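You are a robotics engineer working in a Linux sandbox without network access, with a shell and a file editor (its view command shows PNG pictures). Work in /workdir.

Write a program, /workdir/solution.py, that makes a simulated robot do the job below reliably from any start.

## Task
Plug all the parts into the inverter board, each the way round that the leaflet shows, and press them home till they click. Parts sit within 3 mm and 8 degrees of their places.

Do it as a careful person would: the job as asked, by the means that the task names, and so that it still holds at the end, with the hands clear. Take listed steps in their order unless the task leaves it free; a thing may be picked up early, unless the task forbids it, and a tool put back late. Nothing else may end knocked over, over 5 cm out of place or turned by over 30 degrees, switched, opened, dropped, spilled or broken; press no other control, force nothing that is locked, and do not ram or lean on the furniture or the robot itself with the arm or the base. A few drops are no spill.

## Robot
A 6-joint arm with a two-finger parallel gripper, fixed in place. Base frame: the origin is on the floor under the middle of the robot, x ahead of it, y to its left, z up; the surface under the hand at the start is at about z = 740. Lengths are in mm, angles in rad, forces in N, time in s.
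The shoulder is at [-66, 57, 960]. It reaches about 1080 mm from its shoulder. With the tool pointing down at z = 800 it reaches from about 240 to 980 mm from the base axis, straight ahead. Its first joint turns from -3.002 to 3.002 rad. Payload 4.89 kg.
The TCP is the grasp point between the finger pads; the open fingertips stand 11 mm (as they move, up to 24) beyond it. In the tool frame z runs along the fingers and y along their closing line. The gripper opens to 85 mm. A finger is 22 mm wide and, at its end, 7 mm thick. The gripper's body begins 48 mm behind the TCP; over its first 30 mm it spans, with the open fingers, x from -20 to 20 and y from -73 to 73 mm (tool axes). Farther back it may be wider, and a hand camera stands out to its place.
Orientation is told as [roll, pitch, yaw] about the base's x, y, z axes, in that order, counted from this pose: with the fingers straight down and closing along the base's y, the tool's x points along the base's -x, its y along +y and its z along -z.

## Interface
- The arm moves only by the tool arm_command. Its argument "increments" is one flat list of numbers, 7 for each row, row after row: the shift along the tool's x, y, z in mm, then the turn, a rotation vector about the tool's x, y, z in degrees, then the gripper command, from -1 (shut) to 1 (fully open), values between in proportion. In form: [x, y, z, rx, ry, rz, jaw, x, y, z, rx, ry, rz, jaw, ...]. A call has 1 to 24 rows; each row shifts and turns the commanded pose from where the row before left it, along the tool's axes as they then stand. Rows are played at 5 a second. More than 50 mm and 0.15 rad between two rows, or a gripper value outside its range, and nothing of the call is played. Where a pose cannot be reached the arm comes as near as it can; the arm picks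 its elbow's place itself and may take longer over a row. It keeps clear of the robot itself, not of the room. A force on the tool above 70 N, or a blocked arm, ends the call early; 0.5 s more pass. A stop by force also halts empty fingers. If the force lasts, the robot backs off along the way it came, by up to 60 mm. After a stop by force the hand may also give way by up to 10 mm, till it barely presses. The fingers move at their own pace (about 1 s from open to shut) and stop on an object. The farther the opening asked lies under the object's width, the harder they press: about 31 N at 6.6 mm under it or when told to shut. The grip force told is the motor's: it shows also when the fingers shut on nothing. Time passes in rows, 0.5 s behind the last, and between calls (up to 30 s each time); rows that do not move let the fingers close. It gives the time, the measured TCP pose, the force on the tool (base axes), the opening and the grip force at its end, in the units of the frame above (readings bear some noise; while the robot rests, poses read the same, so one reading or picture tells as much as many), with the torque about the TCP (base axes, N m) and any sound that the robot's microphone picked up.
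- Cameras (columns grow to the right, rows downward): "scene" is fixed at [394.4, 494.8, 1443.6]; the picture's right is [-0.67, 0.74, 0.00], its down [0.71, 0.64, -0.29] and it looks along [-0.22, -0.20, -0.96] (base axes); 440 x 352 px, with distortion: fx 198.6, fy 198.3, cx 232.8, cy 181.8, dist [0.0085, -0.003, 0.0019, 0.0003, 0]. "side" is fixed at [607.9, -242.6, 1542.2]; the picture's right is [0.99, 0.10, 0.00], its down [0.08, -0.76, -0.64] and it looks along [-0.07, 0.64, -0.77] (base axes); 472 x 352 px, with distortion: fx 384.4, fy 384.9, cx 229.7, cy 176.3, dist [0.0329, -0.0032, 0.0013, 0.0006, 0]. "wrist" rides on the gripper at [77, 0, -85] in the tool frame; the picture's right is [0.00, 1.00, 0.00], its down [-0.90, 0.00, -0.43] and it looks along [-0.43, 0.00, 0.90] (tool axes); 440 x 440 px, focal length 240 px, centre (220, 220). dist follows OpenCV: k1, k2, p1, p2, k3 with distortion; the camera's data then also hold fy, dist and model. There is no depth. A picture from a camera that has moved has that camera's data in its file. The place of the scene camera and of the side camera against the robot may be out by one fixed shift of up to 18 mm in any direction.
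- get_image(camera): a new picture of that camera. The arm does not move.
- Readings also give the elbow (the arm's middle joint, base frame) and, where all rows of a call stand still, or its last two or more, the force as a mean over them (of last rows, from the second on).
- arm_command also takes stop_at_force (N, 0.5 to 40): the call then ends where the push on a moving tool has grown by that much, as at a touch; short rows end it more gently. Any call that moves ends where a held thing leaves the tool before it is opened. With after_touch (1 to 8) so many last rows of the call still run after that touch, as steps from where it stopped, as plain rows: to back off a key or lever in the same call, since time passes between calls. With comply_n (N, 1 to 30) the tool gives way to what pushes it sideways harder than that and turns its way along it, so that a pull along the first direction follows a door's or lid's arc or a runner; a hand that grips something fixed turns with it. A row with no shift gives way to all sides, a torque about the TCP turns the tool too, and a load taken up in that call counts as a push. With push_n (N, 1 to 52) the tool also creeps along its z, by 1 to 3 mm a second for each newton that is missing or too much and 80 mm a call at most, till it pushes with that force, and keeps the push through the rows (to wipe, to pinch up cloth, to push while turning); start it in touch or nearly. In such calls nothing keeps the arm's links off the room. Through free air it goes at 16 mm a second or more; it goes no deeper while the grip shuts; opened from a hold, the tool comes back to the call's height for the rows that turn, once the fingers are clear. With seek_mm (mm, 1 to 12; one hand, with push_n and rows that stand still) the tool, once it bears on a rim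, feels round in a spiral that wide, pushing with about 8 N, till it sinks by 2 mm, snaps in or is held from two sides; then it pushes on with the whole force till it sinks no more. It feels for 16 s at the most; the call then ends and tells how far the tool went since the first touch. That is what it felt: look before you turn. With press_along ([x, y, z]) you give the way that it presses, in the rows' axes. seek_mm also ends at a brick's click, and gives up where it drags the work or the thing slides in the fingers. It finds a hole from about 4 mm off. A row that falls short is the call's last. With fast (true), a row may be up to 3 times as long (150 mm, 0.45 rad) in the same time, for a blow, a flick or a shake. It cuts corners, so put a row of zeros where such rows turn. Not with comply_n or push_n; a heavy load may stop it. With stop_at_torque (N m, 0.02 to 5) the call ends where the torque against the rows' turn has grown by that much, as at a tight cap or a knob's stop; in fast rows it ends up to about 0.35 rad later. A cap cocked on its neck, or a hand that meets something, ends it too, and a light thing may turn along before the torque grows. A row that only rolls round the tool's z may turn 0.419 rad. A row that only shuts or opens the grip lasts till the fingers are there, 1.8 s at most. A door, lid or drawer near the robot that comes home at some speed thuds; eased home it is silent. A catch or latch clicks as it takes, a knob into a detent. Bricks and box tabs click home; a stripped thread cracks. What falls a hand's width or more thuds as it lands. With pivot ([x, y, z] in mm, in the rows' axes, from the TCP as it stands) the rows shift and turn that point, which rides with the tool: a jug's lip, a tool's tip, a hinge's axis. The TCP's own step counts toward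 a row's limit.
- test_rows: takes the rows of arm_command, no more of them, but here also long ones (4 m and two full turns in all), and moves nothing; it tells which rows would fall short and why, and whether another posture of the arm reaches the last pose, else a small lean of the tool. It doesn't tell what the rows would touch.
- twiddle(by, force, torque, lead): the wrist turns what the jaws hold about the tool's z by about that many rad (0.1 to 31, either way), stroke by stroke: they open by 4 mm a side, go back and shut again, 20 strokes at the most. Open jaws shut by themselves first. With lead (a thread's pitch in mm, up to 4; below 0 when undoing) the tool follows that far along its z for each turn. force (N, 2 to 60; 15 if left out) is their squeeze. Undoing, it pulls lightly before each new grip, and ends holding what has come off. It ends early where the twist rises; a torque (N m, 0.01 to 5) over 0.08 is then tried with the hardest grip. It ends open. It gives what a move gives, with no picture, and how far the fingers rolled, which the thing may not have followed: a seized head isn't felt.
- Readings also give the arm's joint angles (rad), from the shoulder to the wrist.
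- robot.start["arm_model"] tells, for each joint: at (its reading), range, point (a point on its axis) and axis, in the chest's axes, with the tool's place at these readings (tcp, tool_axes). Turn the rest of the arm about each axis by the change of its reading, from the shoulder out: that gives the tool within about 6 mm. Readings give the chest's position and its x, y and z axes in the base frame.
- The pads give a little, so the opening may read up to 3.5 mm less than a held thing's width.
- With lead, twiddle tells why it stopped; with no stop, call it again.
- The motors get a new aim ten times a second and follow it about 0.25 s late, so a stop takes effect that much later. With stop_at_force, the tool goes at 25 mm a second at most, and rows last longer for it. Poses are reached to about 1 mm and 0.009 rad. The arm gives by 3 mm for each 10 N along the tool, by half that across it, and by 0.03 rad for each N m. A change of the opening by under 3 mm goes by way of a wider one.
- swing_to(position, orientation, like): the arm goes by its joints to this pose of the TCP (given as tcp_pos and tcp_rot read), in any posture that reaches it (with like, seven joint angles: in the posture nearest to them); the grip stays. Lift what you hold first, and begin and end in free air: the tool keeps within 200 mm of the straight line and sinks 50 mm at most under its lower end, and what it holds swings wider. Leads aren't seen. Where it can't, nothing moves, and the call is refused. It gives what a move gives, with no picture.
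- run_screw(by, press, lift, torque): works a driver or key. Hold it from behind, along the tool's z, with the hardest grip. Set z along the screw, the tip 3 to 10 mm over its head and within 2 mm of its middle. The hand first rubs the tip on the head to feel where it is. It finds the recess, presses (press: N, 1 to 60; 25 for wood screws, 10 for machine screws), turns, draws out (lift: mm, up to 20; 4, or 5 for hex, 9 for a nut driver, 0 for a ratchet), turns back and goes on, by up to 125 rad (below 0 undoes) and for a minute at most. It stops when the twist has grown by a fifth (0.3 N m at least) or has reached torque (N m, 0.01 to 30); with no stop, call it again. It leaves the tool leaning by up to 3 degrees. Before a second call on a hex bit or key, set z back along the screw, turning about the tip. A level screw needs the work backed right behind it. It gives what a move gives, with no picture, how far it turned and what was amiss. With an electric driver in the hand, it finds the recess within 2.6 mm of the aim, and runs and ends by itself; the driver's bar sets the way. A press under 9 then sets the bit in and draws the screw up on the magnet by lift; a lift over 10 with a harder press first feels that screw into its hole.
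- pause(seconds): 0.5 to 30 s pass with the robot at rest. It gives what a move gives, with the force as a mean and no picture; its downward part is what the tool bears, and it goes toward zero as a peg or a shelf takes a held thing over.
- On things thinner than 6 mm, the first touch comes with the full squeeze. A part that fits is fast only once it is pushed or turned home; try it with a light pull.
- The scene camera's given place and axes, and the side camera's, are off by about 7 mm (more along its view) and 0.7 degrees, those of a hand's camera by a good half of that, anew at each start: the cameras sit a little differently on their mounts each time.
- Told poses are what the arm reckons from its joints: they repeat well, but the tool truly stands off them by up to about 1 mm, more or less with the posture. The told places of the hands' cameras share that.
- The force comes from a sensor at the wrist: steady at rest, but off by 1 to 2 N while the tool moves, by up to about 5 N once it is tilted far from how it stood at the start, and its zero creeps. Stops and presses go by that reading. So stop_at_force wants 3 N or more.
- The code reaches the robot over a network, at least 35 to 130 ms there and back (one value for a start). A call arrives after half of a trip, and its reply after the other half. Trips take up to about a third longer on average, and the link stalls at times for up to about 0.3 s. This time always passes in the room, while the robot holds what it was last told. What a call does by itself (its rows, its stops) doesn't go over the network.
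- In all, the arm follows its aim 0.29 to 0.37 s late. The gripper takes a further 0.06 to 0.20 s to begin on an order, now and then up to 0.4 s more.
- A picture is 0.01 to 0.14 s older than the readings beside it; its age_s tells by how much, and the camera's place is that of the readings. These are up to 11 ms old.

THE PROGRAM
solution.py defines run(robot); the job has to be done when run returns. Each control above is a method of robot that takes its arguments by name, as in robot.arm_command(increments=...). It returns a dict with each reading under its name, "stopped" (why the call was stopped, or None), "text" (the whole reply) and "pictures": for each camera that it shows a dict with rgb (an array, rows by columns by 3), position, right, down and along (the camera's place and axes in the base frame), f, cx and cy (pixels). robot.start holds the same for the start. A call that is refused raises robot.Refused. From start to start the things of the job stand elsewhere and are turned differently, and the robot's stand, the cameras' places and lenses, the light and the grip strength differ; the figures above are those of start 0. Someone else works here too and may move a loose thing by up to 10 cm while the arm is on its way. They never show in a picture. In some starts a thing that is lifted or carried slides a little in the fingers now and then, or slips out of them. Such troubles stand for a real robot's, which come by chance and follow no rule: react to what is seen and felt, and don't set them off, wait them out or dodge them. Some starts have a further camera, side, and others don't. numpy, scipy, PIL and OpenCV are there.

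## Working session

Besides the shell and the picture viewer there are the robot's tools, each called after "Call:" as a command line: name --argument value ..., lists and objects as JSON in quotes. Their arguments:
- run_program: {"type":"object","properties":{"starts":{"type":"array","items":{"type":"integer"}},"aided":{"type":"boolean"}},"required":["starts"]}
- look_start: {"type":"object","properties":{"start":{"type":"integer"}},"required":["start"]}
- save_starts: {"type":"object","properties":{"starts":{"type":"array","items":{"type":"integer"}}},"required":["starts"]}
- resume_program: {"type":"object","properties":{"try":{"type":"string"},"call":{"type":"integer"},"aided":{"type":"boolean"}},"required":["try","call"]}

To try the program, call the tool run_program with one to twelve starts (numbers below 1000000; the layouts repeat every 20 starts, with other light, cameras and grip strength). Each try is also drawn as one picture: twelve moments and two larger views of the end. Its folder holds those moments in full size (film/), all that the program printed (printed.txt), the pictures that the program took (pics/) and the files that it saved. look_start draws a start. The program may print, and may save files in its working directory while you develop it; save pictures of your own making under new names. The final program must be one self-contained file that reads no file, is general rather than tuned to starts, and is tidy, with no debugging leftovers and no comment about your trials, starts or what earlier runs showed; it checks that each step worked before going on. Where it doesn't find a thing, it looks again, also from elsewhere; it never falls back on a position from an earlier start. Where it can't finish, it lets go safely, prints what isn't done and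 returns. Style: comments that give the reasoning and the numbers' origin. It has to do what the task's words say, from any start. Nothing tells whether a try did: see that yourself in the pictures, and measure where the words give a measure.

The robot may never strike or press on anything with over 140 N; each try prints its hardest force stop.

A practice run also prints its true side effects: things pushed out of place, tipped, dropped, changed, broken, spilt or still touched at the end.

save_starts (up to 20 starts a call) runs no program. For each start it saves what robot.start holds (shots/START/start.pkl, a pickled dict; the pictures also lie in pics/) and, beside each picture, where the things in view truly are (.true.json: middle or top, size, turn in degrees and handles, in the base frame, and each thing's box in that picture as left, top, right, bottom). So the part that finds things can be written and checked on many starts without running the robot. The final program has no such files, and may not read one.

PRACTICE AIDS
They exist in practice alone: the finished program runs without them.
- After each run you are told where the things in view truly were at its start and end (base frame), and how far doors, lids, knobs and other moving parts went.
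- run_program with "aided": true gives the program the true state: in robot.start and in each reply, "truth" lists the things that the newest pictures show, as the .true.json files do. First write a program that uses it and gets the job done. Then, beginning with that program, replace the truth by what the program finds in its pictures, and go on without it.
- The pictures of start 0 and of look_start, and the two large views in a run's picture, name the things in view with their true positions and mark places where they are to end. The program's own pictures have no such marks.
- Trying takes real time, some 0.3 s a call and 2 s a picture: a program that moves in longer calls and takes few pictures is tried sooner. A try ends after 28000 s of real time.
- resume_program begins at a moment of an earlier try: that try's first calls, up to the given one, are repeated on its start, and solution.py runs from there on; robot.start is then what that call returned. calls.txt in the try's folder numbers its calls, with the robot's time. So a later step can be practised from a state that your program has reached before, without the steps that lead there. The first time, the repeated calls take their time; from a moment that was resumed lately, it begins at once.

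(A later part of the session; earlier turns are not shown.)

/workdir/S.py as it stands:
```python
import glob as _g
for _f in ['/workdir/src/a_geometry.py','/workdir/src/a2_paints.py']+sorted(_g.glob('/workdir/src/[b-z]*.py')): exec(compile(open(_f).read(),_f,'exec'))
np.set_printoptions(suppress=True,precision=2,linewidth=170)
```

```bash
cd /workdir; cat src/j_grasps.py src/d_things.py
```

```text
# ======================================================================================
# Choosing how to hold a part, and where to take it
#
# A hold is the tool's pose in the part's frame. The same hold has to suit the place where the
# part is and the place where it goes: a part that lies on its side is taken with the hand
# leaning one way and plugged in with it leaning the other. Costs are in arbitrary units.
# ======================================================================================

SLACKS = (6.0, 4.0, 2.5)  # how far each open pad may stand off the part, the widest first
LEAST_GAP = 1.2  # about what the arm and the pictures together may be out by
MOST_LEAN = 63.0  # beyond this the wrist comes too near the table
EASY, DETOUR = 4.0, 3.0  # the costs of an easy move, and of setting a part down and taking it again


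class Way:
    """A bearing of the hand on a part: its axes, its opening, the TCP's places and their costs."""

    def __init__(self, axes, width, places, costs):
        self.axes, self.width, self.places, self.costs = axes, width, places, costs


def way_to_hold(kind, axes, closing, xs, ys, zs, grip_cost, frame=pose()):
    """Rates each place of the pads on the gripped faces by the patch that they would bear on."""
    low, high = np.transpose([xs, ys, zs])
    middle, width = (low + high) / 2, (high - low) @ closing
    spreads = [np.linspace(-size / 2, size / 2, math.ceil(size / 1.2) + 1) for size in (high - low) * (1 - closing)]
    face = np.array(list(itertools.product(*spreads))) @ axes
    body = (place(inverse(frame), kind.shape.skin(1.2)[0][:, :3]) - middle) @ axes
    proud = body[np.abs(body[:, 1]) > width / 2 + 0.6]

    def inset(points, x, tip):
        return np.min([PAD_WIDTH / 2 - np.abs(points[:, 0] - x), tip - points[:, 2],
                       points[:, 2] - tip + PAD_LENGTH], axis=0)

    places, costs = [], []
    for x, depth in itertools.product(range(-12, 13, 3), (3, 4.2, 5.4, 6.6, 8, 10, 12, 14.5, 17, 20, 23)):
        tip = face[:, 2].min() + depth
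        insets = inset(face, x, tip)
        # The pads must not meet a wider stretch of the part, nor the part reach the links.
        if insets.max() < 2.4 or (inset(proud, x, tip) > -LEAST_GAP).any() or tip - body[:, 2].min() > 42:
            continue
        patch = face[insets > 1]
        spread = np.sqrt(patch.var(0).sum()) + 0.3
        # A push from a patch that is not over the pins would turn the part between the pads.
        lever = np.linalg.norm(place(frame, middle + axes @ patch.mean(0))[:2] * (1 - closing[:2]))
        places.append(place(frame, middle + axes @ (x, 0, tip - fingertip(width))))
        costs.append(grip_cost + 5 / insets.max() + (5 + lever) / spread + depth / 30)
    return Way(frame[:3, :3] @ axes, width, np.array(places), np.array(costs))


@functools.lru_cache(maxsize=None)
def ways_to_hold(kind):
    ways = []
    for grip, degrees in itertools.product(kind.grips, range(0, 360, 15)):
        closing = grip[0]
        z = turn(closing, degrees) @ np.roll(closing, 1)
        way = way_to_hold(kind, np.array([np.cross(closing, z), closing, z]).T, *grip)
        if len(way.places):
            for spin in [turn(Z, roll) for roll in range(0, 360, 15 if kind.round else 360)]:
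                ways += [Way(spin @ way.axes * flip, way.width, way.places @ spin.T, way.costs)
                         for flip in ((1, 1, 1), (-1, -1, 1))]
    return ways


def stand_off(kind, T, tool, width):
    """The tool's pose from which open fingers slide down along their pads onto a part at T."""
    up = unit(Z - tool[2, 1] * tool[:3, 1])
    lowest = place(tool, hand_balls(round(width))[:2 * len(FINGER), :3])[:, 2].min()
    return shifted(tool, up * (place(T, kind.shape.corners)[:, 2].max() + 12 - lowest) / up[2])


def gap_cost(gaps):
    return np.where(gaps >= LEAST_GAP, 6 / np.clip(gaps, LEAST_GAP, SLACKS[0]), np.inf)


class Stop:
    """A pose at which a part rests or is to rest, and how well the hand gets at it there.

    use: "start", "seat", "nest" or "floor". toll: the cost of the rest of the way to a seat.
    """

    def __init__(self, room, kind, T, use, toll=0.0):
        self.room, self.kind, self.pose, self.use, self.toll = room, kind, T, use, toll
        self.own = Blocks([(kind.shape, T)])
        self.bearing_cost = functools.cache(self.bearing_cost)
        self.finger_room = functools.cache(self.finger_room)

    def bearing_cost(self, way):
        """Leaning costs; and so does a camera that would see the pins' holes from a flat angle."""
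        tool = self.pose @ pose(way.axes, way.places[0])
        lean = np.degrees(np.arccos(np.clip(-tool[2, 2], -1, 1)))
        if lean > MOST_LEAN or self.room.joints(tool) is None:
            return np.inf
        flatness = 1 - unit(tool[:3, :3] @ MOUNT[:3, 3])[2]
        return (lean / 50) ** 2 + flatness * (1.5 if self.use in ("seat", "nest") else 0.3)

    def finger_room(self, way):
        """For each of a way's places: the least gap round the fingers, at the slack that suits best."""
        axes, places = self.pose[:3, :3] @ way.axes, place(self.pose, way.places)

        def gaps(blocks, slack, far=SLACKS[0]):
            fingers = hand_balls(round(way.width + 2 * slack))[:2 * len(FINGER)]
            points = (places[:, None] + fingers[:, :3] @ axes.T).reshape(-1, 3)
            return blocks.gaps(points, np.tile(fingers[:, 3], len(places)), far).reshape(len(places), -1).min(1)

        shut = np.where(gaps(GROUND, 0, LEAST_GAP) < LEAST_GAP, 0, SLACKS[0])
        if shut.any():
            shut = np.minimum(shut, gaps(self.room.things, 0))
        room, slacks = np.zeros(len(places)), np.full(len(places), SLACKS[0])
        for slack in SLACKS:
            if (np.minimum(shut, slack) > np.maximum(room, LEAST_GAP)).any():
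                opened = np.min([shut, gaps(self.room.things, slack), gaps(self.own, slack, slack)], axis=0)
                opened[gaps(GROUND, slack, LEAST_GAP) < LEAST_GAP] = 0
                slacks[opened > room], room = slack, np.maximum(room, opened)
        return room, slacks

    def clearance(self, hold, width, slack):
        """The least gap round the whole robot, as it comes and goes with a hold."""
        tool = self.pose @ hold
        away = stand_off(self.kind, self.pose, tool, width)
        gaps = []
        for opening, end in ((width + 2 * slack, away), (width, shifted(tool, 50 * Z))):
            things, ground = self.room.gaps([tool, *rows_between(tool, end, 8)], opening)
            gaps.append(things if ground > LEAST_GAP - 0.1 else ground)
        return min(gaps)

    def hidden_share(self, hold):
        points = place(self.pose, self.kind.shape.middle + 8 * ball_of_directions(8))
        return self.room.hidden_share(points, (self.pose @ hold @ MOUNT)[:3, 3])


class Move:
    """Taking a part to a goal with a hold; slacks are those for taking it and for letting it go."""

    def __init__(self, cost=np.inf, goal=None, hold=None, width=0.0, slacks=(0, 0)):
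        self.cost, self.goal, self.hold, self.width, self.slacks = cost, goal, hold, width, slacks


def best_move(start, goals, limit=np.inf):
    """The cheapest move from a stop to one of the goals; it has no goal if none is under the limit."""
    best = Move(limit)
    ways = [way for way in ways_to_hold(start.kind) if start.bearing_cost(way) < best.cost]
    # The closer checks take time, so they go to the likeliest first and end when none can win.
    options = [(start.bearing_cost(way) + goal.bearing_cost(way) + goal.toll, way, goal)
               for way in ways for goal in goals]
    for bearings, way, goal in sorted(options, key=lambda option: option[0] + option[1].costs.min()):
        if bearings + way.costs.min() + 2 * gap_cost(SLACKS[0]) >= best.cost:
            break
        if any(bearings + (way.costs + gap_cost(stop.finger_room(way)[0])).min() + gap_cost(SLACKS[0]) >= best.cost
               for stop in (start, goal)):
            continue
        gaps, slacks = np.transpose([stop.finger_room(way) for stop in (start, goal)], (1, 2, 0))
        costs = bearings + way.costs + gap_cost(gaps).sum(1)
        for i in np.argsort(costs)[:5]:
            if costs[i] >= best.cost:
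                break
            hold = pose(way.axes, way.places[i])
            clear = [stop.clearance(hold, way.width, slack) for stop, slack in zip((start, goal), slacks[i])]
            cost = (bearings + way.costs[i] + gap_cost(np.minimum(gaps[i], clear)).sum() +
                    goal.hidden_share(hold))
            if cost < best.cost:
                best = Move(cost, goal, hold, way.width, slacks[i])
    return best


def free_spots(room, near):
    """Places on the mat with room all round, where the arm reaches well with any lean."""
    spots = np.array([(x, y, 0.0) for x in range(-350, 351, 20) for y in range(-75, 200, 20)])
    free = room.things.gaps(spots + 8 * Z, 0, 75)
    # Half-way out, the hand can lean toward the base as well as away from it.
    reach = np.linalg.norm((place(room.board, spots) - SHOULDER)[:, :2], axis=1)
    merits = free - 0.15 * np.abs(reach - 560) - 0.02 * np.linalg.norm(spots - near, axis=1)
    return spots[[i for i in np.argsort(-merits) if free[i] > 40]]


def lying_poses(kind, spot):
    """The part on its broad sides, which it won't fall off, in each of twelve headings."""
    heights = [np.ptp(kind.shape.corners @ R[2]) for R in kind.lying]
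    return [resting(kind.shape, turn(Z, yaw) @ R, spot) for R, height in zip(kind.lying, heights)
            if height < min(heights) + 4 for yaw in range(0, 360, 30)]


def plan_move(room, kind, T, seats, nests):
    """The first move on the cheapest way to a seat: straight, by a nest, or by laying it down anew."""
    start = Stop(room, kind, T, "start")
    goals = [Stop(room, kind, seat, "seat") for seat in seats]
    best = best_move(start, goals, 40)
    floor = [T for spot in free_spots(room, T[:3, 3])[:1] for T in lying_poses(kind, spot)]
    # What a way by a nest, or by the floor, costs at the least; under that it is not looked for.
    for use, poses, least in (("nest", nests, 12 + DETOUR), ("floor", floor, 13 + DETOUR)):
        stations = []
        for rest in poses:
            if best.cost <= least:
                break
            station = Stop(room, kind, rest, use)
            first = best_move(start, [station], best.cost - DETOUR - EASY)
            # A nest that can't be reached at once may yet be reached from the floor.
            before = first.cost if first.goal else 2 * EASY + DETOUR if use == "nest" else np.inf
            onward = best_move(Stop(room, kind, rest, "start"), goals, best.cost - before - DETOUR)
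            if onward.goal:
                station.toll = DETOUR + onward.cost
                stations.append(station)
                if first.goal:
                    best = first
                    best.cost += station.toll
        goals = goals + stations
    return best


def turned_poses(kind, T, spot):
    """The part at a spot, with the same side up as at T, in each of twelve headings."""
    return [resting(kind.shape, turn(Z, yaw) @ T[:3, :3], spot) for yaw in range(0, 360, 30)]


def plan_removal(room, kind, T, nests, away_from):
    """The cheapest move that gets a part out of the way: into a nest, or to a free spot."""
    spots = [spot for spot in free_spots(room, T[:3, 3]) if np.linalg.norm(spot - away_from) > 130]
    goals = [Stop(room, kind, nest, "nest") for nest in nests if np.linalg.norm(nest[:3, 3] - away_from) > 110]
    goals += [Stop(room, kind, rest, "floor", 2) for spot in spots[:1]
              for rest in lying_poses(kind, spot) + turned_poses(kind, T, spot)]
    return best_move(Stop(room, kind, T, "start"), goals)

# ======================================================================================
# The kit. Sizes are measured from close pictures, and from the fingers' opening on the parts.
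#
# The board's frame has x along its long side, toward the relay; y toward the leaflet; z up from
# the mat. A part's frame stands in the middle of its body's underside and, once the part is
# seated the way round that the leaflet shows, has the board's axes: the capacitor's stripe
# toward +x, the cards' chips and the terminals' wire holes toward -y, the relay's bar and the
# wide end of the sensor's wedge toward -x.
# ======================================================================================

PCB_TOP, MAT_THICKNESS = 30.5, 8.0
MAT = ((-390, 390), (-115, 250))
TABLE = ((-600, 600), (-370, 465))


class Kind:
    """A kind of part.

    seats: where its sockets are, with their size, the height of their tops and their paint.
    nests: the black holders on the mat that fit it, each with its turn in degrees.
    grips: where the pads may bear: closing axis, ranges of x, y and z, what it costs, and the
    frame that these are told in if that is not the part's.
    A keyed part's pins fit one way round only; a reversible part is right either way round.
    """

    def __init__(self, name, prisms, seats, socket, nests, grips, keyed=False, reversible=False):
        self.name, self.shape, self.keyed, self.reversible = name, Shape(prisms), keyed, reversible
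        self.paint, self.round = prisms[0].paint, prisms[0].smooth and prisms[0].axes[2, 2] == 1
        self.pin_length, self.height = -self.shape.corners[:, 2].min(), self.shape.corners[:, 2].max()
        self.grips = grips
        width, depth, top, paint = socket
        self.seats = [pose(None, (x, y, top)) for x, y in seats]
        self.sockets = [box(span(width, x), span(depth, y), (PCB_TOP - 1, top), paint) for x, y in seats]
        # A nest is a copy of the socket, 1.5 mm larger, without the top millimetre's lead-in.
        top -= PCB_TOP + 0.9
        self.nests = [pose(turn(Z, degrees), (x, y, top)) for x, y, degrees in nests]
        self.nest_boxes = [box(span((depth if degrees else width) + 1.5, x),
                               span((width if degrees else depth) + 1.5, y), (-1, top), "black")
                           for x, y, degrees in nests]

    def marked(self):
        """Which points of the fine skin lie on the body, but differ from its main paint."""
        skin, _ = self.shape.skin(1.2)
        on_body = Shape(self.shape.solids[:1]).gap(skin[:, :3] - 0.7 * skin[:, 3:6]) < 0
        return on_body & (skin[:, 2] > 1) & ~np.isin(skin[:, 7], (PAINT[self.paint], PAINT["any"]))

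    def lying(self):
        """The turns that lay the part on each of its sides."""
        return [turn(X, 90) @ turn(Z, roll) for roll in range(0, 360, 45 if self.round else 90)]

    def rests(self):
        """The turns in which it may be found: upright, upside down, on a side, or propped."""
        turns = [np.eye(3), turn(X, 180), *self.lying]
        blocks = self.shape.blocks
        weight_at = np.average(blocks[:, :3], axis=0, weights=blocks[:, 12:15].prod(1))
        faces = ConvexHull(self.shape.corners).equations
        for normal, offset in zip(faces[:, :3], faces[:, 3]):
            foot = weight_at - (normal @ weight_at + offset) * normal
            stable = (faces[:, :3] @ foot + faces[:, 3]).max() < 0.01
            if stable and all(R[2] @ normal > -0.88 for R in turns):
                turns.append(turn(np.cross(normal, -Z), np.degrees(np.arccos(-normal[2]))))
        return turns


def pins(places, length, width=1.4, depth=1.4):
    return [box(span(width, x), span(depth), (-length, 0), "metal", crisp=width > 5) for x in places]


def card(name, paint, width, height, chip, lamp, tabs, **more):
    chip_x, chip_z = chip
    prisms = [box(span(width), span(1.6), (0, height), paint),
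              box(chip_x, (-10.2, -0.8), chip_z, "black", bevel=0.4),
              box(lamp[0], (-4.2, -0.8), lamp[1], "any", crisp=False),
              *[box(span(w, x), span(1.6), (-8, 0), "gold") for x, w in tabs]]
    return Kind(name, prisms, grips=[(Y, chip_x, (-10.2, 0.8), chip_z, 0),
                                     (X, span(width), span(1.6), (0, height), 2),
                                     (X, chip_x, (-10.2, -0.8), chip_z, 2)], keyed=True, **more)


def block_grips(width, depth, height, pin_length):
    """Across either pair of sides; or, only to move the part, from its top to its pins' ends."""
    return [(X, span(width), span(depth), (0, height), 0.2),
            (Y, span(width), span(depth), (0, height), 0),
            (Z, span(width - 8), span(2), (-pin_length, height), 4)]


def ring_grip(degrees, reach, cost):
    """Through the middle of the choke's ring, aslant: to its far side, or on to a pin's end."""
    return X, (-18.5, reach), span(12), span(2.6), cost, pose(turn(Y, degrees), 23.3 * Z)


def terminal(name, paint, width, screws, **more):
    prisms = [box(span(width), span(16.7), (0, 20.8), paint, bevel=0.7),
              *[box(span(6, x), span(6), (-8.5, 0), paint, bevel=0.5) for x in screws],
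              *[mark(circle(2.85, x, 0, 10), 21.1, "metal") for x in screws],
              *[mark(rectangle(span(6.6, x), (6, 14)), -8.55, "black", "y", -1) for x in screws]]
    return Kind(name, prisms, grips=block_grips(width, 16.7, 20.8, 8.5), **more)


# In the order of the leaflet's steps.
KINDS = [
    card("gate driver card", "purple", 35.8, 34.2, chip=((-14.9, 6.2), (15.5, 32.3)),
         lamp=((9.7, 15.1), (21.2, 29.3)), tabs=((-7.2, 16.5), (10.5, 9.2)),
         seats=[(-24, 58), (26, 58), (-24, 13), (26, 13)], socket=(40.2, 9.2, 41, "black"),
         nests=[(-270, 120, 0), (-200, 120, 0), (200, 120, 0), (270, 120, 0)]),
    Kind("capacitor",
         [Prism(circle(14.85, count=30), 0, 40.1, "navy", bevel=1, smooth=True,
                sides=["white"] * 2 + ["navy"] * 25 + ["white"] * 3),
          *pins((-5, 5), 6), mark(circle(11.5, count=20), 40.3, "metal"),
          mark(rectangle((11.1, 14.4), span(11.4)), 40.6, "white")],
         seats=[(-94, -36), (-94, 11), (-94, 58)], socket=(26.2, 22.2, 38, "black"),
         nests=[(-200, 50, 0), (-270, 50, 90), (-340, 50, 0)],
         grips=[(X, span(30), span(1), (1, 39), 0), (Z, span(11), span(1.4), (-6, 40.1), 4)]),
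    Kind("current sensor",
         [box(span(29.8), span(13.4), (0, 27.4), "blue", bevel=0.7), *pins((-9, 3, 9), 6.6),
          mark([(-9.5, -4.6), (10, -0.9), (10, 0.9), (-9.5, 4.6)], 27.7, "white")],
         seats=[(95, 8)], socket=(30.4, 14.4, 39, "white"), nests=[(270, 50, 90)],
         grips=block_grips(29.8, 13.4, 27.4, 6.6), keyed=True),
    Kind("ring choke",
         [Prism(circle(17.9, 0, 23.3, 30), -6.4, 6.4, "copper", "y", bevel=1.5, smooth=True),
          box(span(35.7), span(19.6), (0, 4.7), "black", bevel=0.5), *pins((-12, 12), 6.6),
          *[mark(circle(9.2, 0, 23.3, 16), 6.4 * side, "any", "y", side) for side in (-1, 1)]],
         seats=[(95, 55)], socket=(36.4, 20.4, 39, "white"), nests=[(340, 50, 0)],
         grips=[(Y, span(26), span(14), (11, 38), 0), ring_grip(0, 18.5, 0.2),
                *[ring_grip(side * 15, 18.5, 2) for side in (-1, 1)],
                *[ring_grip(degrees, 32.6, 6) for degrees in (67, 113)]],
         reversible=True),
    card("control card", "red", 60, 40.6, chip=((-25, 10.4), (20.2, 37.9)),
         lamp=((18.4, 23.5), (27.6, 35.7)), tabs=((-9.4, 34.4), (19.4, 13.1)),
         seats=[(4, -28)], socket=(64.2, 9.2, 41, "black"), nests=[(210, -15, 0)]),
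    Kind("relay",
         [box(span(28.8), span(25.8), (0, 25.4), "black", bevel=0.7),
          *pins((-8,), 8.6, 5, 1), *pins((3, 9.5), 8.6, 2.8, 1),
          mark(rectangle((-12.7, -6), span(22.5)), 25.7, "white"),
          mark(rectangle((-4, 12.5), span(19)), 25.7, "any", crisp=False)],
         seats=[(100, -36)], socket=(32.3, 26.3, 41, "grey"), nests=[(200, 50, 0)],
         grips=block_grips(28.8, 25.8, 25.4, 8.6), keyed=True),
    Kind("fuse",
         [box(span(28.8), span(6.6), (0, 18.6), "yellow", bevel=0.5),
          box(span(28.8), span(8.6), (18.5, 22), "yellow", bevel=0.5), *pins((-8, 8), 11.6, 8.3)],
         seats=[(-45, -68), (0, -68)], socket=(34.2, 12.3, 44, "black"),
         nests=[(-200, -15, 0), (-270, -15, 90)],
         grips=[(X, span(28.8), span(6.6), (0, 22), 0), (Y, span(28.8), span(8.6), (18.5, 22), 0),
                (Z, span(22), span(1.4), (-11.6, 22), 4)], reversible=True),
    terminal("green terminal block", "green", 30.5, (-10.2, 0, 10.2), seats=[(55, -72)],
             socket=(34.9, 14.4, 41, "green"), nests=[(300, -15, 0)]),
    terminal("orange terminal block", "orange", 20.2, (-5.1, 5.1), seats=[(-112, -73)],
             socket=(24.7, 14.4, 41, "orange"), nests=[(-340, -15, 0)]),
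]


def board_prisms():
    heat_sink = box(span(270), span(170), (-1, PCB_TOP - 1.5), "grey", crisp=False)
    pcb = box(span(270), span(170), (PCB_TOP - 1.6, PCB_TOP), "pcb")
    # White bars beside the capacitors' sockets show where the stripes go.
    bars = [mark(rectangle((-77.8, -69.3), span(22.5, y)), PCB_TOP, "white") for y in (-36, 11, 58)]
    return [heat_sink, pcb, *bars, *[p for kind in KINDS for p in kind.sockets + kind.nest_boxes]]


BOARD = Shape(board_prisms(), edge_spacing=4.0)
# The mat has black sides, and black lettering in one corner.
MAT_SHAPE = Shape([box(*MAT, (-MAT_THICKNESS, 0), "mat"),
                   box(MAT[0], span(0.2, MAT[1][0]), (-MAT_THICKNESS, 0), "black"),
                   box(MAT[0], span(0.2, MAT[1][1]), (-MAT_THICKNESS, 0), "black"),
                   box(span(0.2, MAT[0][0]), MAT[1], (-MAT_THICKNESS, 0), "black"),
                   box(span(0.2, MAT[0][1]), MAT[1], (-MAT_THICKNESS, 0), "black"),
                   box((-378, -285), (-110, -96), (-1, 0), "black")])
# The table stands in a corner of the room. Nothing lower than its top is of use to the arm.
TABLE_SHAPE = Shape([box(span(4000), span(4000), (-300, -MAT_THICKNESS), "table")])
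WALLS = Shape([box(span(4000), (TABLE[1][1], 900), (-MAT_THICKNESS, 1500), "any"),
               box((TABLE[0][1], 1100), span(4000), (-MAT_THICKNESS, 1500), "any")])
# The leaflet, 420 by 325 mm, stands just behind the mat and leans back by 28 degrees.
LEAFLET = Shape([box(span(422), (0, 80), (-10, 328), "any")])
GROUND_SHAPES = [(MAT_SHAPE, pose()), (TABLE_SHAPE, pose())]
FIXTURES = [(BOARD, pose()), (WALLS, pose()), (LEAFLET, pose(turn(X, -28.3), (0, 253, -MAT_THICKNESS)))]

# ======================================================================================
# The hand and the arm, as balls
# ======================================================================================

FULL_OPENING, PAD_WIDTH, PAD_LENGTH = 85.0, 22.0, 37.5
# The wrist camera in the tool's frame, as the robot tells it: right, down, along, place.
MOUNT = pose(np.array([[0, 1, 0], [-0.9028, 0, -0.43], [-0.43, 0, 0.9028]]).T, (76.9, 0, -83.6))


def fingertip(opening):
    """How far the fingertips stand beyond the TCP: they swing on links of 57.5 mm."""
    return math.sqrt(57.5 ** 2 - (37 - (85.4 - opening) / 2) ** 2) - 33


def balls(x, y, z, radius):
    """Balls that fill a box, as rows of middle and radius."""
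    def spread(low, high):
        inner = max(high - low - 2 * radius, 0)
        return (low + high) / 2 + np.linspace(-0.5, 0.5, math.ceil(inner / (1.6 * radius)) + 1) * inner

    return np.array([(*p, radius) for p in itertools.product(spread(*x), spread(*y), spread(*z))])


def rod(a, b, radius):
    count = math.ceil(np.linalg.norm(np.subtract(b, a)) / (1.2 * radius)) + 1
    return np.c_[np.linspace(a, b, count), np.full(count, radius)]


# A finger, with y counted out from the pad's face and z from its tip: the tip's corners, the
# pad, the stiffener behind it, the knuckle.
FINGER = np.vstack([[(x, y, 0, 0) for x in (-11, -5.5, 0, 5.5, 11) for y in (0, 7.5)],
                    balls((-11, 11), (0, 7.5), (-12, 0), 2),
                    balls((-11, 11), (0, 7.5), (-39, -10), 3.75),
                    balls((-8, 8), (6, 14), (-38, -7), 4),
                    balls((-12, 12), (10, 22), (-42, -29), 6),
                    balls((-14, 14), (0, 32), (-58, -37), 7)])
# Palm, motor, coupling and force sensor; then the camera with its strut.
PALM = np.vstack([balls((-24, 24), (-38, 38), (-100, -62), 13), rod((0, 0, -108), (0, 0, -205), 43),
                  balls((66, 104), (-18, 18), (-114, -76), 10), rod((40, 0, -125), (80, 0, -105), 10)])


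@functools.lru_cache(maxsize=None)
def hand_balls(opening):
    """The hand at an opening, in the tool's frame; the fingers' balls come first."""
    half, tip = opening / 2, fingertip(opening)
    crank = math.radians(-11 + 46 * (1 - opening / FULL_OPENING))
    elbow = (30.6 + 32 * math.cos(crank), -83.5 + 32 * math.sin(crank))
    links = np.vstack([rod((x, 13, -77.5), (x, half + 7.5, tip - 44.5), 7) for x in (-13, 0, 13)] +
                      [rod((x, *elbow), (x, half + 25.5, tip - 51), 8) for x in (-6, 6)] +
                      [rod((x, *elbow), (x, 30.6, -83.5), 9) for x in (-6, 6)])
    finger, mirror = FINGER + (0, half, tip, 0), (1, -1, 1, 1)
    return np.vstack([finger, finger * mirror, links, links * mirror, PALM])


def arm_balls(q):
    """The wrist's housings and the forearm at these joint angles, in the base's frame."""
    elbow, first, second, third = chain(q)[1]
    return np.vstack([rod(elbow, first, 52), rod(first, second, 60), rod(second, third, 60)])
```

```bash
cd /workdir; cat src/g_parts.py; cat rec.py
```

```text
# ======================================================================================
# Finding parts in the views, and which way round they are
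# ======================================================================================

# Rounds of a search: poses kept, tries for each, their spread in mm and degrees, skin spacing.
WIDE_SEARCH = [(400, 14, 7, 6, 5.0), (90, 16, 5, 8, 5.0), (40, 30, 4, 9, 5.0), (20, 40, 3, 8, 3.5)]
NEAR_SEARCH = [(12, 50, 2, 6, 3.5), (8, 60, 1.5, 4, 3.5), (6, 60, 1, 3, 2.0), (4, 60, 0.7, 2, 2.0)]
SLIDE_SEARCH = [(12, 60, 5, 12, 3.5), (6, 60, 2.5, 6, 2.0), (3, 60, 1, 3, 2.0)]


def floor_under(points):
    """The height of the table, the mat or the board under points."""
    x, y = points[..., 0], points[..., 1]
    on_mat = (x > MAT[0][0]) & (x < MAT[0][1]) & (y > MAT[1][0]) & (y < MAT[1][1])
    return np.where((np.abs(x) < 135) & (np.abs(y) < 85), PCB_TOP, np.where(on_mat, 0, -MAT_THICKNESS))


def resting(shape, R, point):
    """The pose of a shape that is turned by R and set down with its middle over a point."""
    T = pose(R, point - R @ shape.middle)
    corners = place(T, shape.corners)
    return shifted(T, Z * (floor_under(corners) - corners[:, 2]).max())


def other_ways(kind, T):
    """Poses in which a part fills much the same space as at T, but another way round."""
    quarter = [turn(Z, degrees) for degrees in range(0, 360, 30 if kind.round else 90)]
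    ups = [np.eye(3), turn(X, 180)] + ([] if kind.round else [turn(a, d) for a in (X, Y) for d in (90, -90)])
    # The body is what the eye goes by, not the pins.
    middle = Z * kind.height / 2
    return np.array([T @ pose(up @ R, middle - up @ R @ middle) for up in ups for R in quarter])


def same_way(kind, A, B):
    return any(apart(A, twin)[1] < 35 for twin in both_ways([B], kind.reversible))


def both_ways(poses, allowed=True):
    return [T @ twin for T in poses for twin in (pose(), pose(turn(Z, 180)))[:1 + allowed]]


def stands_in(T, holders, mm, degrees):
    """The one of these poses that T is as near to as that, if any."""
    return next((holder for holder in holders if np.linalg.norm((T - holder)[:3, 3]) < mm and
                 apart(T, holder)[1] < degrees), None)


class Sight:
    """What several views show round one point, beyond the known things."""

    def __init__(self, views, known, point, rng, radius=70, held=False):
        self.evidence = [Evidence(view, known, point, radius, held) for view in views
                         if view.shows(point[None], past_hand=False)[0]]
        self.point, self.rng = point, rng

    def score(self, shape, poses, spacing=2.0):
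        return sum((e.score(shape, poses, spacing) for e in self.evidence), np.zeros(len(poses)))

    def support(self, shape, T):
        """The pixels of a shape at T that are in sight, the share that fit, and their mean score."""
        seen, fitting, gain = sum((e.tally(shape, T) for e in self.evidence), np.zeros(3))
        return seen, fitting / max(seen, 1), gain / max(seen, 1)

    def denies(self, shape, T):
        """Whether the views show clearly that a shape is neither at T nor close to it."""
        def against(T):
            seen, fitting, gain = self.support(shape, T)
            return seen > 200 and fitting + gain < 0.4

        return against(T) and against(self.climb(shape, np.array([T] * 12), SLIDE_SEARCH)[0])

    def merits(self, kind, poses, edges_met=0):
        """Rates the ways round, in pixels.

        Scores within 3 % of the best are as good, and so are edges within 6 %: then the marks
        decide. A part that fills the space over a nest or a socket most likely stands in it.
        """
        scores, seen = self.score(kind.shape, poses), self.support(kind.shape, poses[0])[0]
        marks = [sum(e.marks_met(kind, T) for e in self.evidence) for T in poses]
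        standing = np.array([stands_in(T, both_ways(kind.nests + kind.seats), 6, 12) is not None for T in poses])
        return (marks - 0.5 * np.maximum(scores.max() - 0.03 * abs(scores.max()) - scores, 0) +
                seen * (0.08 * standing - 0.3 * np.maximum(np.max(edges_met) - 0.06 - edges_met, 0)))

    def climb(self, shape, poses, rounds, freedom=np.eye(6)):
        """Jolts each pose at random and keeps what scores better. The best come first.

        freedom projects the jolts onto the moves that the part is free to make.
        """
        for keep, tries, shift, degrees, spacing in rounds:
            poses = poses[:keep]
            twists = self.rng.normal(size=(len(poses), tries, 6)) * np.repeat([shift, np.radians(degrees)], 3)
            twists = twists @ freedom * np.linspace(0, 1, tries)[:, None]
            turns = Rotation.from_rotvec(twists[..., 3:].reshape(-1, 3)).as_matrix().reshape(-1, tries, 3, 3)
            tried = np.repeat(poses[:, None], tries, axis=1)
            middles = tried[..., :3, :3] @ shape.middle + tried[..., :3, 3] + twists[..., :3]
            tried[..., :3, :3] = turns @ tried[..., :3, :3]
            tried[..., :3, 3] = middles - tried[..., :3, :3] @ shape.middle
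            scores = self.score(shape, tried.reshape(-1, 4, 4), spacing).reshape(-1, tries)
            poses = tried[np.arange(len(poses)), scores.argmax(1)][np.argsort(-scores.max(1))]
        return poses

    def sharpen(self, shape, T, belief=None, reaches=(4, 3, 2, 2, 1.5)):
        """Fits a shape's edges to those in the views.

        belief: a pose known beforehand and its firmness (inverse covariance of a twist about
        the shape's middle). Returns the pose, the doubt of its rim in mm, the share of edges met.
        """
        expected, firmness = belief or (T, np.diag(np.repeat([2.0, np.radians(6)], 3) ** -2))
        for reach in reaches:
            middle = place(T, shape.middle)
            normal, pull = firmness.copy(), firmness @ twist_between(T, expected, shape.middle)
            met, count = 0, 1
            for evidence in self.evidence:
                view = evidence.view
                points, directions, lengths = visible_edges(view, shape, T, evidence.shows)
                if len(points) < 5:
                    continue
                rate, off, clear = find_edges(view, view.tones, points, directions, reach)
                slopes = np.c_[rate, np.cross(points - middle, rate)]
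                # An edge is good to half a pixel, and its errors go together over some 8 mm.
                weights = clear / (1 + (off / (0.4 * reach)) ** 2) ** 2 * (lengths / 8) / 0.5 ** 2
                normal += slopes.T @ (slopes * weights[:, None])
                pull += slopes.T @ (weights * off)
                met, count = met + (lengths * clear * (np.abs(off) < 0.8)).sum(), count + lengths.sum()
            T = twisted(T, np.linalg.solve(normal, pull), middle)
        lever = np.repeat([1, 0.7 * shape.radius], 3)
        doubt = np.linalg.eigvalsh(normal / np.outer(lever, lever))[0] ** -0.5
        return T, doubt, met / count


class Fit:
    """A part's best pose in a sight, and how far it can be trusted.

    The search starts from the hints, and from every way in which the part may rest there.
    """

    def __init__(self, kind, sight, hints=()):
        shape = kind.shape
        seeds = [*hints, *[T for T in kind.nests + kind.seats
                           if np.linalg.norm((T[:3, 3] - sight.point)[:2]) < 25]] * 3
        seeds += [resting(shape, turn(Z, yaw) @ R, sight.point) for yaw in range(0, 360, 15) for R in kind.rests]
        best = sight.climb(shape, np.array(seeds), WIDE_SEARCH + NEAR_SEARCH)[0]
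        rivals = other_ways(kind, sight.sharpen(shape, best)[0])
        rivals = sight.climb(shape, rivals, [(24, 30, 2, 4, 3.5), (24, 30, 1, 2, 3.5)])
        fits = []
        for T in [best, *rivals[np.argsort(-sight.merits(kind, rivals))]]:
            if len(fits) < 4 and not any(same_way(kind, T, other) for other, *_ in fits):
                fits.append(sight.sharpen(shape, T))
        merits = sight.merits(kind, np.array([fit[0] for fit in fits]), np.array([fit[2] for fit in fits]))
        first, *others = np.argsort(-merits)
        self.pose, self.doubt, self.edges_met = fits[first]
        second = next((i for i in others if not same_way(kind, self.pose, fits[i][0])), first)
        self.rival, self.lead = fits[second][0], merits[first] - merits[second]
        self.seen, self.fitting, self.gain = sight.support(shape, self.pose)
        # True parts come to 1.1 to 2.4 in this sum; shadows, nests and print stay under 1.1.
        self.strength = (self.fitting + self.gain + self.edges_met) * (self.gain > 0.1)
        # A shape that is mostly hidden fits too easily. From any side it shows an eighth of its skin.
        whole = shape.skin(2.0)[0][:, 6].sum() / 8 * sum(e.view.scale_at(sight.point) ** 2 for e in sight.evidence)
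        self.strength *= min(1, self.seen / max(0.5 * whole, 150))


def telling(kind, A, B, toward):
    """How well two poses of a part can be told apart from each direction (0 to 1).

    It goes by the patches of one that have nothing of their paint near them in the other.
    """
    skin, seen = kind.shape.skin(2.0)[0], np.zeros(len(toward))
    patches = [np.c_[place(T, skin[:, :3]), 100 * skin[:, 7]] for T in (A, B)]
    for T, own, others in zip((A, B), patches, patches[::-1]):
        lone = skin[KDTree(others).query(own)[0] > 2.5]
        seen += np.maximum(toward @ T[:3, :3] @ lone[:, 3:6].T - 0.15, 0) @ lone[:, 6]
    return seen / (seen.max() + 1)


def likely_places(kind, views, known, count):
    """Where on the table the views agree in showing the part's paint, unaccounted for."""
    x, y = np.meshgrid(np.arange(*TABLE[0], 5.0), np.arange(*TABLE[1], 5.0))
    points = np.dstack([x, y, x])
    points[..., 2] = floor_under(points) + 14
    votes, weights = np.zeros(x.shape), np.zeros(x.shape)
    for view in views:
        evidence, blur = Evidence(view, known), 6 * view.f / view.eye[2]
        maps = np.dstack([np.maximum(evidence.gain[PAINT[kind.paint]], 0), evidence.open]).astype(np.float32)
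        found = sample(cv2.GaussianBlur(maps, (0, 0), blur), view.project(points), cv2.BORDER_CONSTANT)
        # From afar, or at a flat angle, a view tells less.
        weight = np.maximum(unit(view.eye - points)[..., 2], 0) ** 3 * (view.local(points)[..., 2] > 30)
        votes, weights = votes + weight * found[..., 0], weights + weight * found[..., 1]
    votes /= weights + 0.4
    for _ in range(count):
        index = np.unravel_index(votes.argmax(), votes.shape)
        if votes[index] < 0.04:
            return
        yield points[index]
        votes[np.linalg.norm(points - points[index], axis=2) < 28] = 0


def held_pose(kind, view, known, expected, rng):
    """The pose of a part in the hand, from one view. None if the view shows no such part.

    The pads fix all but a slide and a turn in their own plane, and a round part's roll. One view
    tells distance poorly, so the expected pose stands unless a slide fits clearly better.
    """
    shape, axes = kind.shape, view.tool[:3, :3]
    sight = Sight([view], known, place(expected, shape.middle), rng, held=True)
    moves = np.array([np.r_[axes[:, 0], 0, 0, 0], np.r_[axes[:, 2], 0, 0, 0], np.r_[0, 0, 0, axes[:, 1]],
                      np.r_[0, 0, 0, expected[:3, 2] * kind.round]])

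    def fitted(T, mm, degrees):
        leeway = moves * np.array([mm, mm, np.radians(degrees), np.radians(6)])[:, None]
        spread = leeway.T @ leeway + np.diag(np.repeat([0.6, np.radians(0.7)], 3) ** 2)
        T, _, edges_met = sight.sharpen(shape, T, (T, np.linalg.inv(spread)))
        return T, edges_met, sight.score(shape, T[None])[0]

    kept = fitted(expected, 1.0, 2.5)
    slid = fitted(sight.climb(shape, np.array([expected] * 12), SLIDE_SEARCH, moves.T @ moves)[0], 2.5, 6)
    better = (slid[1] - kept[1]) + (slid[2] - kept[2]) / max(sight.support(shape, expected)[0], 600)
    T = (slid if better > 0.25 else kept)[0]
    log('    held', twist_between(expected, kept[0], shape.middle) @ np.kron(np.diag([1, 57.3]), axes), 'slid', twist_between(expected, slid[0], shape.middle) @ np.kron(np.diag([1, 57.3]), axes), np.array([*kept[1:], *slid[1:], better]), np.array(sight.support(shape, T)))
    return None if sight.denies(shape, T) else T


def board_shift(view, things, point):
    """How far the board round a point shows in a view from where it is reckoned to be.

    The arm's told poses are out by a millimetre or so that changes with its posture.
    """
    def shows(points):
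        seen = view.shows(points)
        for shape, T in things:
            seen &= ~shape.hides(place(inverse(T), points), place(inverse(T), view.eye))
        return seen

    points, directions, lengths = visible_edges(view, BOARD_EDGES, pose(), shows)
    nearness = lengths / 8 * np.exp(-(np.linalg.norm(points - point, axis=1) / 90) ** 2)
    shift = np.zeros(3)
    for reach in (4, 3, 2, 2) if len(points) else ():
        rate, off, clear = find_edges(view, view.plain_tones, points + shift, directions, reach)
        weights = nearness * clear / (1 + (off / (0.4 * reach)) ** 2) ** 2 / 0.7 ** 2
        shift += np.linalg.solve(rate.T @ (rate * weights[:, None]) + np.eye(3), rate.T @ (weights * off) - shift)
    return shift


# ---- dev recorder ----
import pickle, io, contextlib
NM={'round capacitor':'capacitor','black relay':'relay','yellow fuse':'fuse'}
EP=[]; STATE={'n':0,'truth':None}; SH={id(k.shape):i for i,k in enumerate(KINDS)}
class Proxy:
    def __init__(s,r): s.r=r; s.start=r.start; s.Refused=r.Refused
    def arm_command(s,**k):
        STATE['n']+=1; rep=s.r.arm_command(**k)
        EP.append(('call',STATE['n'],{a:b for a,b in k.items()},{a:b for a,b in rep.items() if a not in('pictures',)}))
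        if rep.get('heard') and 'snap' not in str(rep['heard']): log('      HEARD',rep['heard'])
        return rep
    def get_image(s,**k):
        STATE['n']+=1; rep=s.r.get_image(**k); STATE['truth']=rep.get('truth')
        for p in rep['pictures'].values(): p['n']=STATE['n']
        EP.append(('pic',STATE['n'],rep.get('truth'))); return rep
def pl(things): return [(SH[id(s)],T) for s,T in things]
def vs(views): return [(v.picture['n'],v.opening) for v in views]
def truth_err(kind,T,c):
    m=place(c.board@T,kind.shape.middle)+(0,0,748-c.board[2,3]); ts=[t for t in STATE['truth'] or [] if NM.get(t['name'],t['name'])==kind.name]
    if not ts: return 'no truth'
    t=min(ts,key=lambda t:np.linalg.norm(t['centre']-m))
    return '%s tilt %s/%.0f'%((t['centre']-m)@c.board[:3,:3],t.get('tilt'),np.degrees(np.arccos(np.clip(T[2,2],-1,1))))
_Sight=Sight.__init__
def _s(self,views,known,point,rng,radius=70,held=False):
    _Sight(self,views,known,point,rng,radius,held); self.rec=(vs(views),pl(known),point)
Sight.__init__=_s
_Fit=Fit.__init__
def _f(self,kind,sight,hints=()):
    _Fit(self,kind,sight,hints); EP.append(('fit',STATE['n'],KINDS.index(kind),sight.rec,list(hints),dict(vars(self))))
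Fit.__init__=_f
_held=held_pose
def held_pose(kind,view,known,expected,rng):
    T=_held(kind,view,known,expected,rng); EP.append(('held',STATE['n'],KINDS.index(kind),vs([view]),pl(known),expected,T))
    log('      #%d truth-expected'%STATE['n'],truth_err(kind,expected,view.calibration),'' if T is None else '| -result '+truth_err(kind,T,view.calibration)); return T
_insp=Job.inspect
def _i(self,part):
    _insp(self,part); log('      #%d truth-inspected'%STATE['n'],truth_err(part.kind,part.pose,self.calibration))
Job.inspect=_i
_run=run
def run(robot):
    job=None; buf=io.StringIO()
    np.set_printoptions(suppress=True,precision=1,linewidth=250,formatter={'float':lambda v:'%.2f'%v if abs(v)<3 else '%.1f'%v if abs(v)<100 else '%.0f'%v})
    try:
        with contextlib.redirect_stdout(buf):
            job=Job(Proxy(robot)); job.run()
    finally:
        open('log.txt','w').write(buf.getvalue()); pickle.dump((EP,dict(vars(job.calibration)) if job else None),open('ep.pkl','wb'))
        L=buf.getvalue().splitlines(); print(sum('again' in l for l in L),'troubles;',L[-1])
```

```bash
cd /workdir; sed -n 235,300p runs/013_start11/log.txt | cut -c1-260
```

```text
  fit 4 [49.8 167 7.0] [0.01 1.00 -0.01] dbt,lead,str [0.20 195 2.47]
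      #324 truth-inspected [-0.28 -1.22 -0.08] tilt 90/90
  plan seat [95.0 8.0 39.0] 9.2 29.8 [6.0 6.0] lean [60.0 30.0]
  last look [0.14 -0.27 -0.32 0.11 -0.01 0.31] [0.81 0.92 0.72]
  at part False [0.75 0.28 0.12]
  width 30.1 29.8 [-3.1 4.9 -2.40]
    held [0.69 0.16 0.92 0.08 1.29 0.07] slid [0.44 0.16 1.32 0.04 -0.03 0.06] [0.69 1753 0.82 1725 0.12] [3071 0.73 0.57]
      #334 truth-expected [-0.27 1.01 -1.00] tilt 1/1 | -result [-0.43 0.87 0.14] tilt 1/2
    held [0.39 0.02 0.05 0.06 -0.15 -0.01] slid [0.76 0.01 -0.35 0.09 -0.11 0.00] [0.79 1178 0.79 1184 -0.01] [3079 0.55 0.38]
      #336 truth-expected [-0.48 1.11 -0.21] tilt 1/1 | -result [-0.50 0.80 0.03] tilt 1/1
  lined up shift [0.05 -0.46 -0.03] off [0.77 1.63 -0.99 -0.07 -0.13 0.22] aim-tool [-0.64 -0.84 0.75]
  before push [-0.25 -0.44 9.1 -0.17 -0.12 0.31]
  pushed 19.0 True [0.00 -0.57 0.69 -0.28 -0.17 0.34] [-1.48 -1.91 2.70]
ring choke 672
  fit 1 [201 -71.9 9.2] [-0.00 1.00 -0.07] dbt,lead,str [0.79 504 2.36]
  fit 2 [200 -71.6 9.7] [0.00 1.00 -0.07] dbt,lead,str [0.21 862 2.36]
  fit 3 [200 -71.6 9.6] [0.01 1.00 -0.07] dbt,lead,str [0.17 1099 2.26]
      #348 truth-inspected [-0.21 -1.51 -0.57] tilt 93/94
  plan seat [95.0 55.0 39.0] 8.5 37.0 [6.0 6.0] lean [49.0 45.0]
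  last look [0.07 0.27 0.36 -0.63 -0.21 -0.17] [0.76 0.75 0.53]
  at part False [-0.15 0.51 -0.24]
  width 38.1 37.0 [-2.06 3.2 -2.20]
ring choke: the arm did not get there (stopped in row 10: the held thing left the tool; the commanded pose is now the measured one); looking again.
ring choke 707
  found ring choke [248 -191 14.5] [-0.98 -0.18 -0.13] [2.12 0.82 0.66 0.64]
  fit 1 [252 -194 10.3] [1.00 -0.01 0.04] dbt,lead,str [1.14 152 2.23]
  fit 2 [252 -194 10.7] [-1.00 0.01 0.04] dbt,lead,str [0.19 656 2.27]
  fit 3 [252 -194 10.8] [-1.00 0.01 0.04] dbt,lead,str [0.15 836 2.21]
      #371 truth-inspected [-0.36 -0.46 0.29] tilt 88/88
  plan seat [95.0 55.0 39.0] 5.7 14.0 [6.0 6.0] lean [43.0 45.0]
  last look [0.04 0.17 -0.05 0.34 0.20 -0.55] [0.64 0.76 0.59]
  at part False [0.17 0.15 -0.89]
  width 16.1 14.0 [-1.90 -2.06 1.10]
ring choke: the fingers shut at 26 mm, not on the ring choke; looking again.
ring choke 744
  fit 1 [253 -194 11.0] [-1.00 0.00 -0.02] dbt,lead,str [1.20 87.9 2.05]
  fit 2 [253 -194 11.1] [-1.00 -0.00 0.05] dbt,lead,str [0.16 482 2.17]
  fit 3 [253 -194 10.9] [-1.00 -0.01 0.04] dbt,lead,str [0.14 718 2.20]
      #386 truth-inspected [-1.01 0.24 0.23] tilt 88/88
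  plan seat [95.0 55.0 39.0] 5.7 14.0 [6.0 6.0] lean [43.0 45.0]
  last look [-0.11 -0.16 -0.02 0.37 0.33 0.21] [0.70 0.77 0.61]
  at part False [-0.22 0.02 -0.52]
  width 16.1 14.0 [-1.48 -1.91 1.30]
ring choke: the fingers shut at 26 mm, not on the ring choke; looking again.
ring choke 770
  fit 1 [253 -194 11.5] [-1.00 -0.01 0.03] dbt,lead,str [1.17 223 2.13]
  fit 2 [254 -194 11.1] [-1.00 -0.00 0.03] dbt,lead,str [0.17 476 2.15]
  fit 3 [253 -194 10.8] [1.00 -0.00 0.04] dbt,lead,str [0.15 585 2.13]
      #401 truth-inspected [-0.91 -0.04 0.31] tilt 88/88
  plan seat [95.0 55.0 39.0] 5.8 14.0 [6.0 6.0] lean [43.0 45.0]
  last look [-0.19 0.15 -0.02 0.40 -0.12 -0.28] [0.70 0.74 0.58]
  at part False [-0.05 -0.25 -0.24]
  width 16.1 14.0 [-1.41 -2.13 0.90]
ring choke: the fingers shut at 26 mm, not on the ring choke; looking again.
ring choke 796
  fit 1 [253 -194 10.6] [-1.00 0.01 0.03] dbt,lead,str [1.08 145 2.16]
  fit 2 [254 -194 10.7] [1.00 0.01 0.04] dbt,lead,str [0.21 292 2.16]
  fit 3 [254 -194 10.7] [1.00 0.00 0.03] dbt,lead,str [0.14 576 2.14]
      #417 truth-inspected [-0.88 -0.41 0.48] tilt 88/88
  plan seat [95.0 55.0 39.0] 5.9 14.0 [6.0 6.0] lean [43.0 45.0]
  last look [-0.13 -0.11 0.15 0.14 0.59 -1.16] [0.68 0.74 0.57]
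  at part False [1.18 0.25 -0.16]
  width 16.1 14.0 [-1.55 -2.27 0.40]
ring choke: the fingers shut at 26 mm, not on the ring choke; looking again.
ring choke 832
  fit 1 [255 -194 10.1] [1.00 0.01 0.03] dbt,lead,str [0.93 361 2.29]
```

```bash
cd /workdir; cat rp.py; ls runs/013_start11 | head; ls runs/013_start11/pics | wc -l
```

```text
from S import *
import json,glob,pickle,dv,sys
from PIL import Image
KD={k.name:k for k in KINDS}
def pics(run):
    out={}
    for f in sorted(glob.glob(f'/workdir/runs/{run}/pics/*_wrist.png'),key=lambda f:int(f.split('/')[-1].split('_')[0])):
        d=json.load(open(f[:-4]+'.json')); d['rgb']=np.array(Image.open(f).convert('RGB')); out[int(f.split('/')[-1].split('_')[0])]=d
    return out
def calib(run,P):
    import lay
    n=int(run.split('start')[1])%20; o,y,_=lay.board(n); c=Calibration(); c.board=pose(turn(Z,y),(*o,747))
    V=[View(P[k],85,c) for k in list(P)[1:13]]
    calibrate(V[:1],c,[20,6,3,0]); m=calibrate(V[:6],c,[10,5,2,0,0,0]); [v.settle() for v in V]; balance_colours(V,c); return c
def crop(v,point,placed=(),half=45,size=260,gamma=0.6):
    px=v.project(np.array(point,float)); r=half*v.scale_at(np.array(point,float)); s=size/(2*r)
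    M=np.array([[s,0,size/2-s*px[0]],[0,s,size/2-s*px[1]]]); im=cv2.warpAffine(v.rgb,M,(size,size),flags=cv2.INTER_CUBIC)
    im=(255*np.clip(im*v.calibration.gain/255,0,1)**gamma).astype(np.uint8).copy()
    for (sh,T),col in zip(placed,[(0,255,255),(255,0,0),(255,255,0)]*9):
        p,_,_=visible_edges(v,sh,T,lambda q:v.shows(q,False))
        for q in v.project(p)@M[:,:2].T+M[:,2]: cv2.circle(im,(int(q[0]*8),int(q[1]*8)),6,col,-1,cv2.LINE_AA,3)
    return im
def sheet(tiles,n,name='a'):
    tiles=list(tiles)
    while len(tiles)%n: tiles.append(tiles[0]*0)
    cv2.imwrite(f'/workdir/v/{name}.png',np.vstack([np.hstack(tiles[i:i+n]) for i in range(0,len(tiles),n)])[...,::-1])
calls.txt
ep.pkl
film
film.png
log.txt
pics
printed.txt
solution.py
466
```

```bash
cd /workdir; for f in runs/013_start*/log.txt; do awk '/^[a-z].* [0-9]+$/{k=$1" "$2} /^  width/{print k, $3, $2}' $f; done | sed 's/ [0-9]* \([0-9.]* [0-9.]*\)$/ \1/' | python3 -c "
import sys,collections
d=collections.defaultdict(list)
for l in sys.stdin:
    p=l.split(); d[(p[0],p[-2])].append(float(p[-1]))
for k in sorted(d): print(k,sorted(d[k]))
"
```

```text
('capacitor', '30.0') [29.2, 29.4, 29.4, 29.5, 29.5, 29.5, 29.5, 29.5, 29.5, 29.5, 29.5, 29.5, 29.5, 29.5, 29.6, 29.6, 29.6, 29.6, 29.6, 29.6, 29.6, 29.6, 29.6, 29.6, 29.6, 29.6, 29.6, 29.6, 29.7, 29.7, 29.7, 29.9, 30.0, 30.0, 30.0, 30.0, 30.0, 30.0, 30.0, 30.0, 30.0, 30.1, 30.1]
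('control', '11.0') [10.4, 10.4, 10.4, 10.7, 10.7, 10.8, 10.8, 10.8, 10.8, 10.8, 10.8, 10.8]
('control', '60.0') [60.1]
('current', '29.8') [29.9, 29.9, 29.9, 29.9, 29.9, 30.0, 30.0, 30.0, 30.0, 30.0, 30.0, 30.0, 30.0, 30.0, 30.0, 30.0, 30.0, 30.0, 30.1, 30.1, 30.4, 30.5]
('fuse', '28.8') [28.7, 28.7, 28.8, 28.8, 28.8, 28.8, 28.8, 28.8, 28.8, 28.8, 28.8, 28.8, 28.8, 28.8, 28.8, 28.8, 28.9, 28.9, 28.9, 28.9, 29.1, 29.1, 29.2, 29.2]
('gate', '11.0') [10.3, 10.3, 10.3, 10.4, 10.4, 10.4, 10.4, 10.4, 10.5, 10.5, 10.7, 10.7, 10.7, 10.7, 10.7, 10.8, 10.8, 10.8, 10.8, 10.8, 10.8, 10.8, 10.8, 10.8, 10.8, 10.8, 10.8, 10.8, 10.8, 10.8, 10.8, 10.8, 10.8, 10.8, 10.8, 10.8, 10.8, 10.8, 10.8, 10.8, 10.8, 10.8, 10.8, 10.8, 10.8, 10.8, 10.8, 10.8, 10.8]
('green', '16.7') [16.7, 16.8, 17.0, 17.1, 17.2, 17.2, 17.2, 17.3]
('green', '30.5') [30.2, 30.2, 30.4, 30.4, 30.4, 30.8]
('orange', '16.7') [17.2, 17.2, 17.3]
('orange', '20.2') [20.3, 20.3, 20.4, 20.4, 20.4, 20.4, 20.4, 20.5, 20.5, 20.5, 20.5, 20.5, 20.5]
('relay', '25.8') [25.9, 25.9, 25.9, 25.9, 26.0, 26.0, 26.0, 26.0, 26.0, 26.1, 26.8]
('relay', '28.8') [29.2]
('ring', '14.0') [15.9, 16.1, 16.1, 16.1, 16.1, 16.1, 16.1, 16.1, 16.1, 16.1, 16.1, 16.1, 16.1, 16.1, 16.1, 16.1, 16.1, 16.1, 16.1, 16.1]
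('ring', '37.0') [37.7, 37.9, 37.9, 37.9, 37.9, 37.9, 38.0, 38.0, 38.0, 38.0, 38.0, 38.0, 38.0, 38.0, 38.1, 38.1, 38.1, 38.1, 38.1, 38.2]
('ring', '51.1') [51.4]
```

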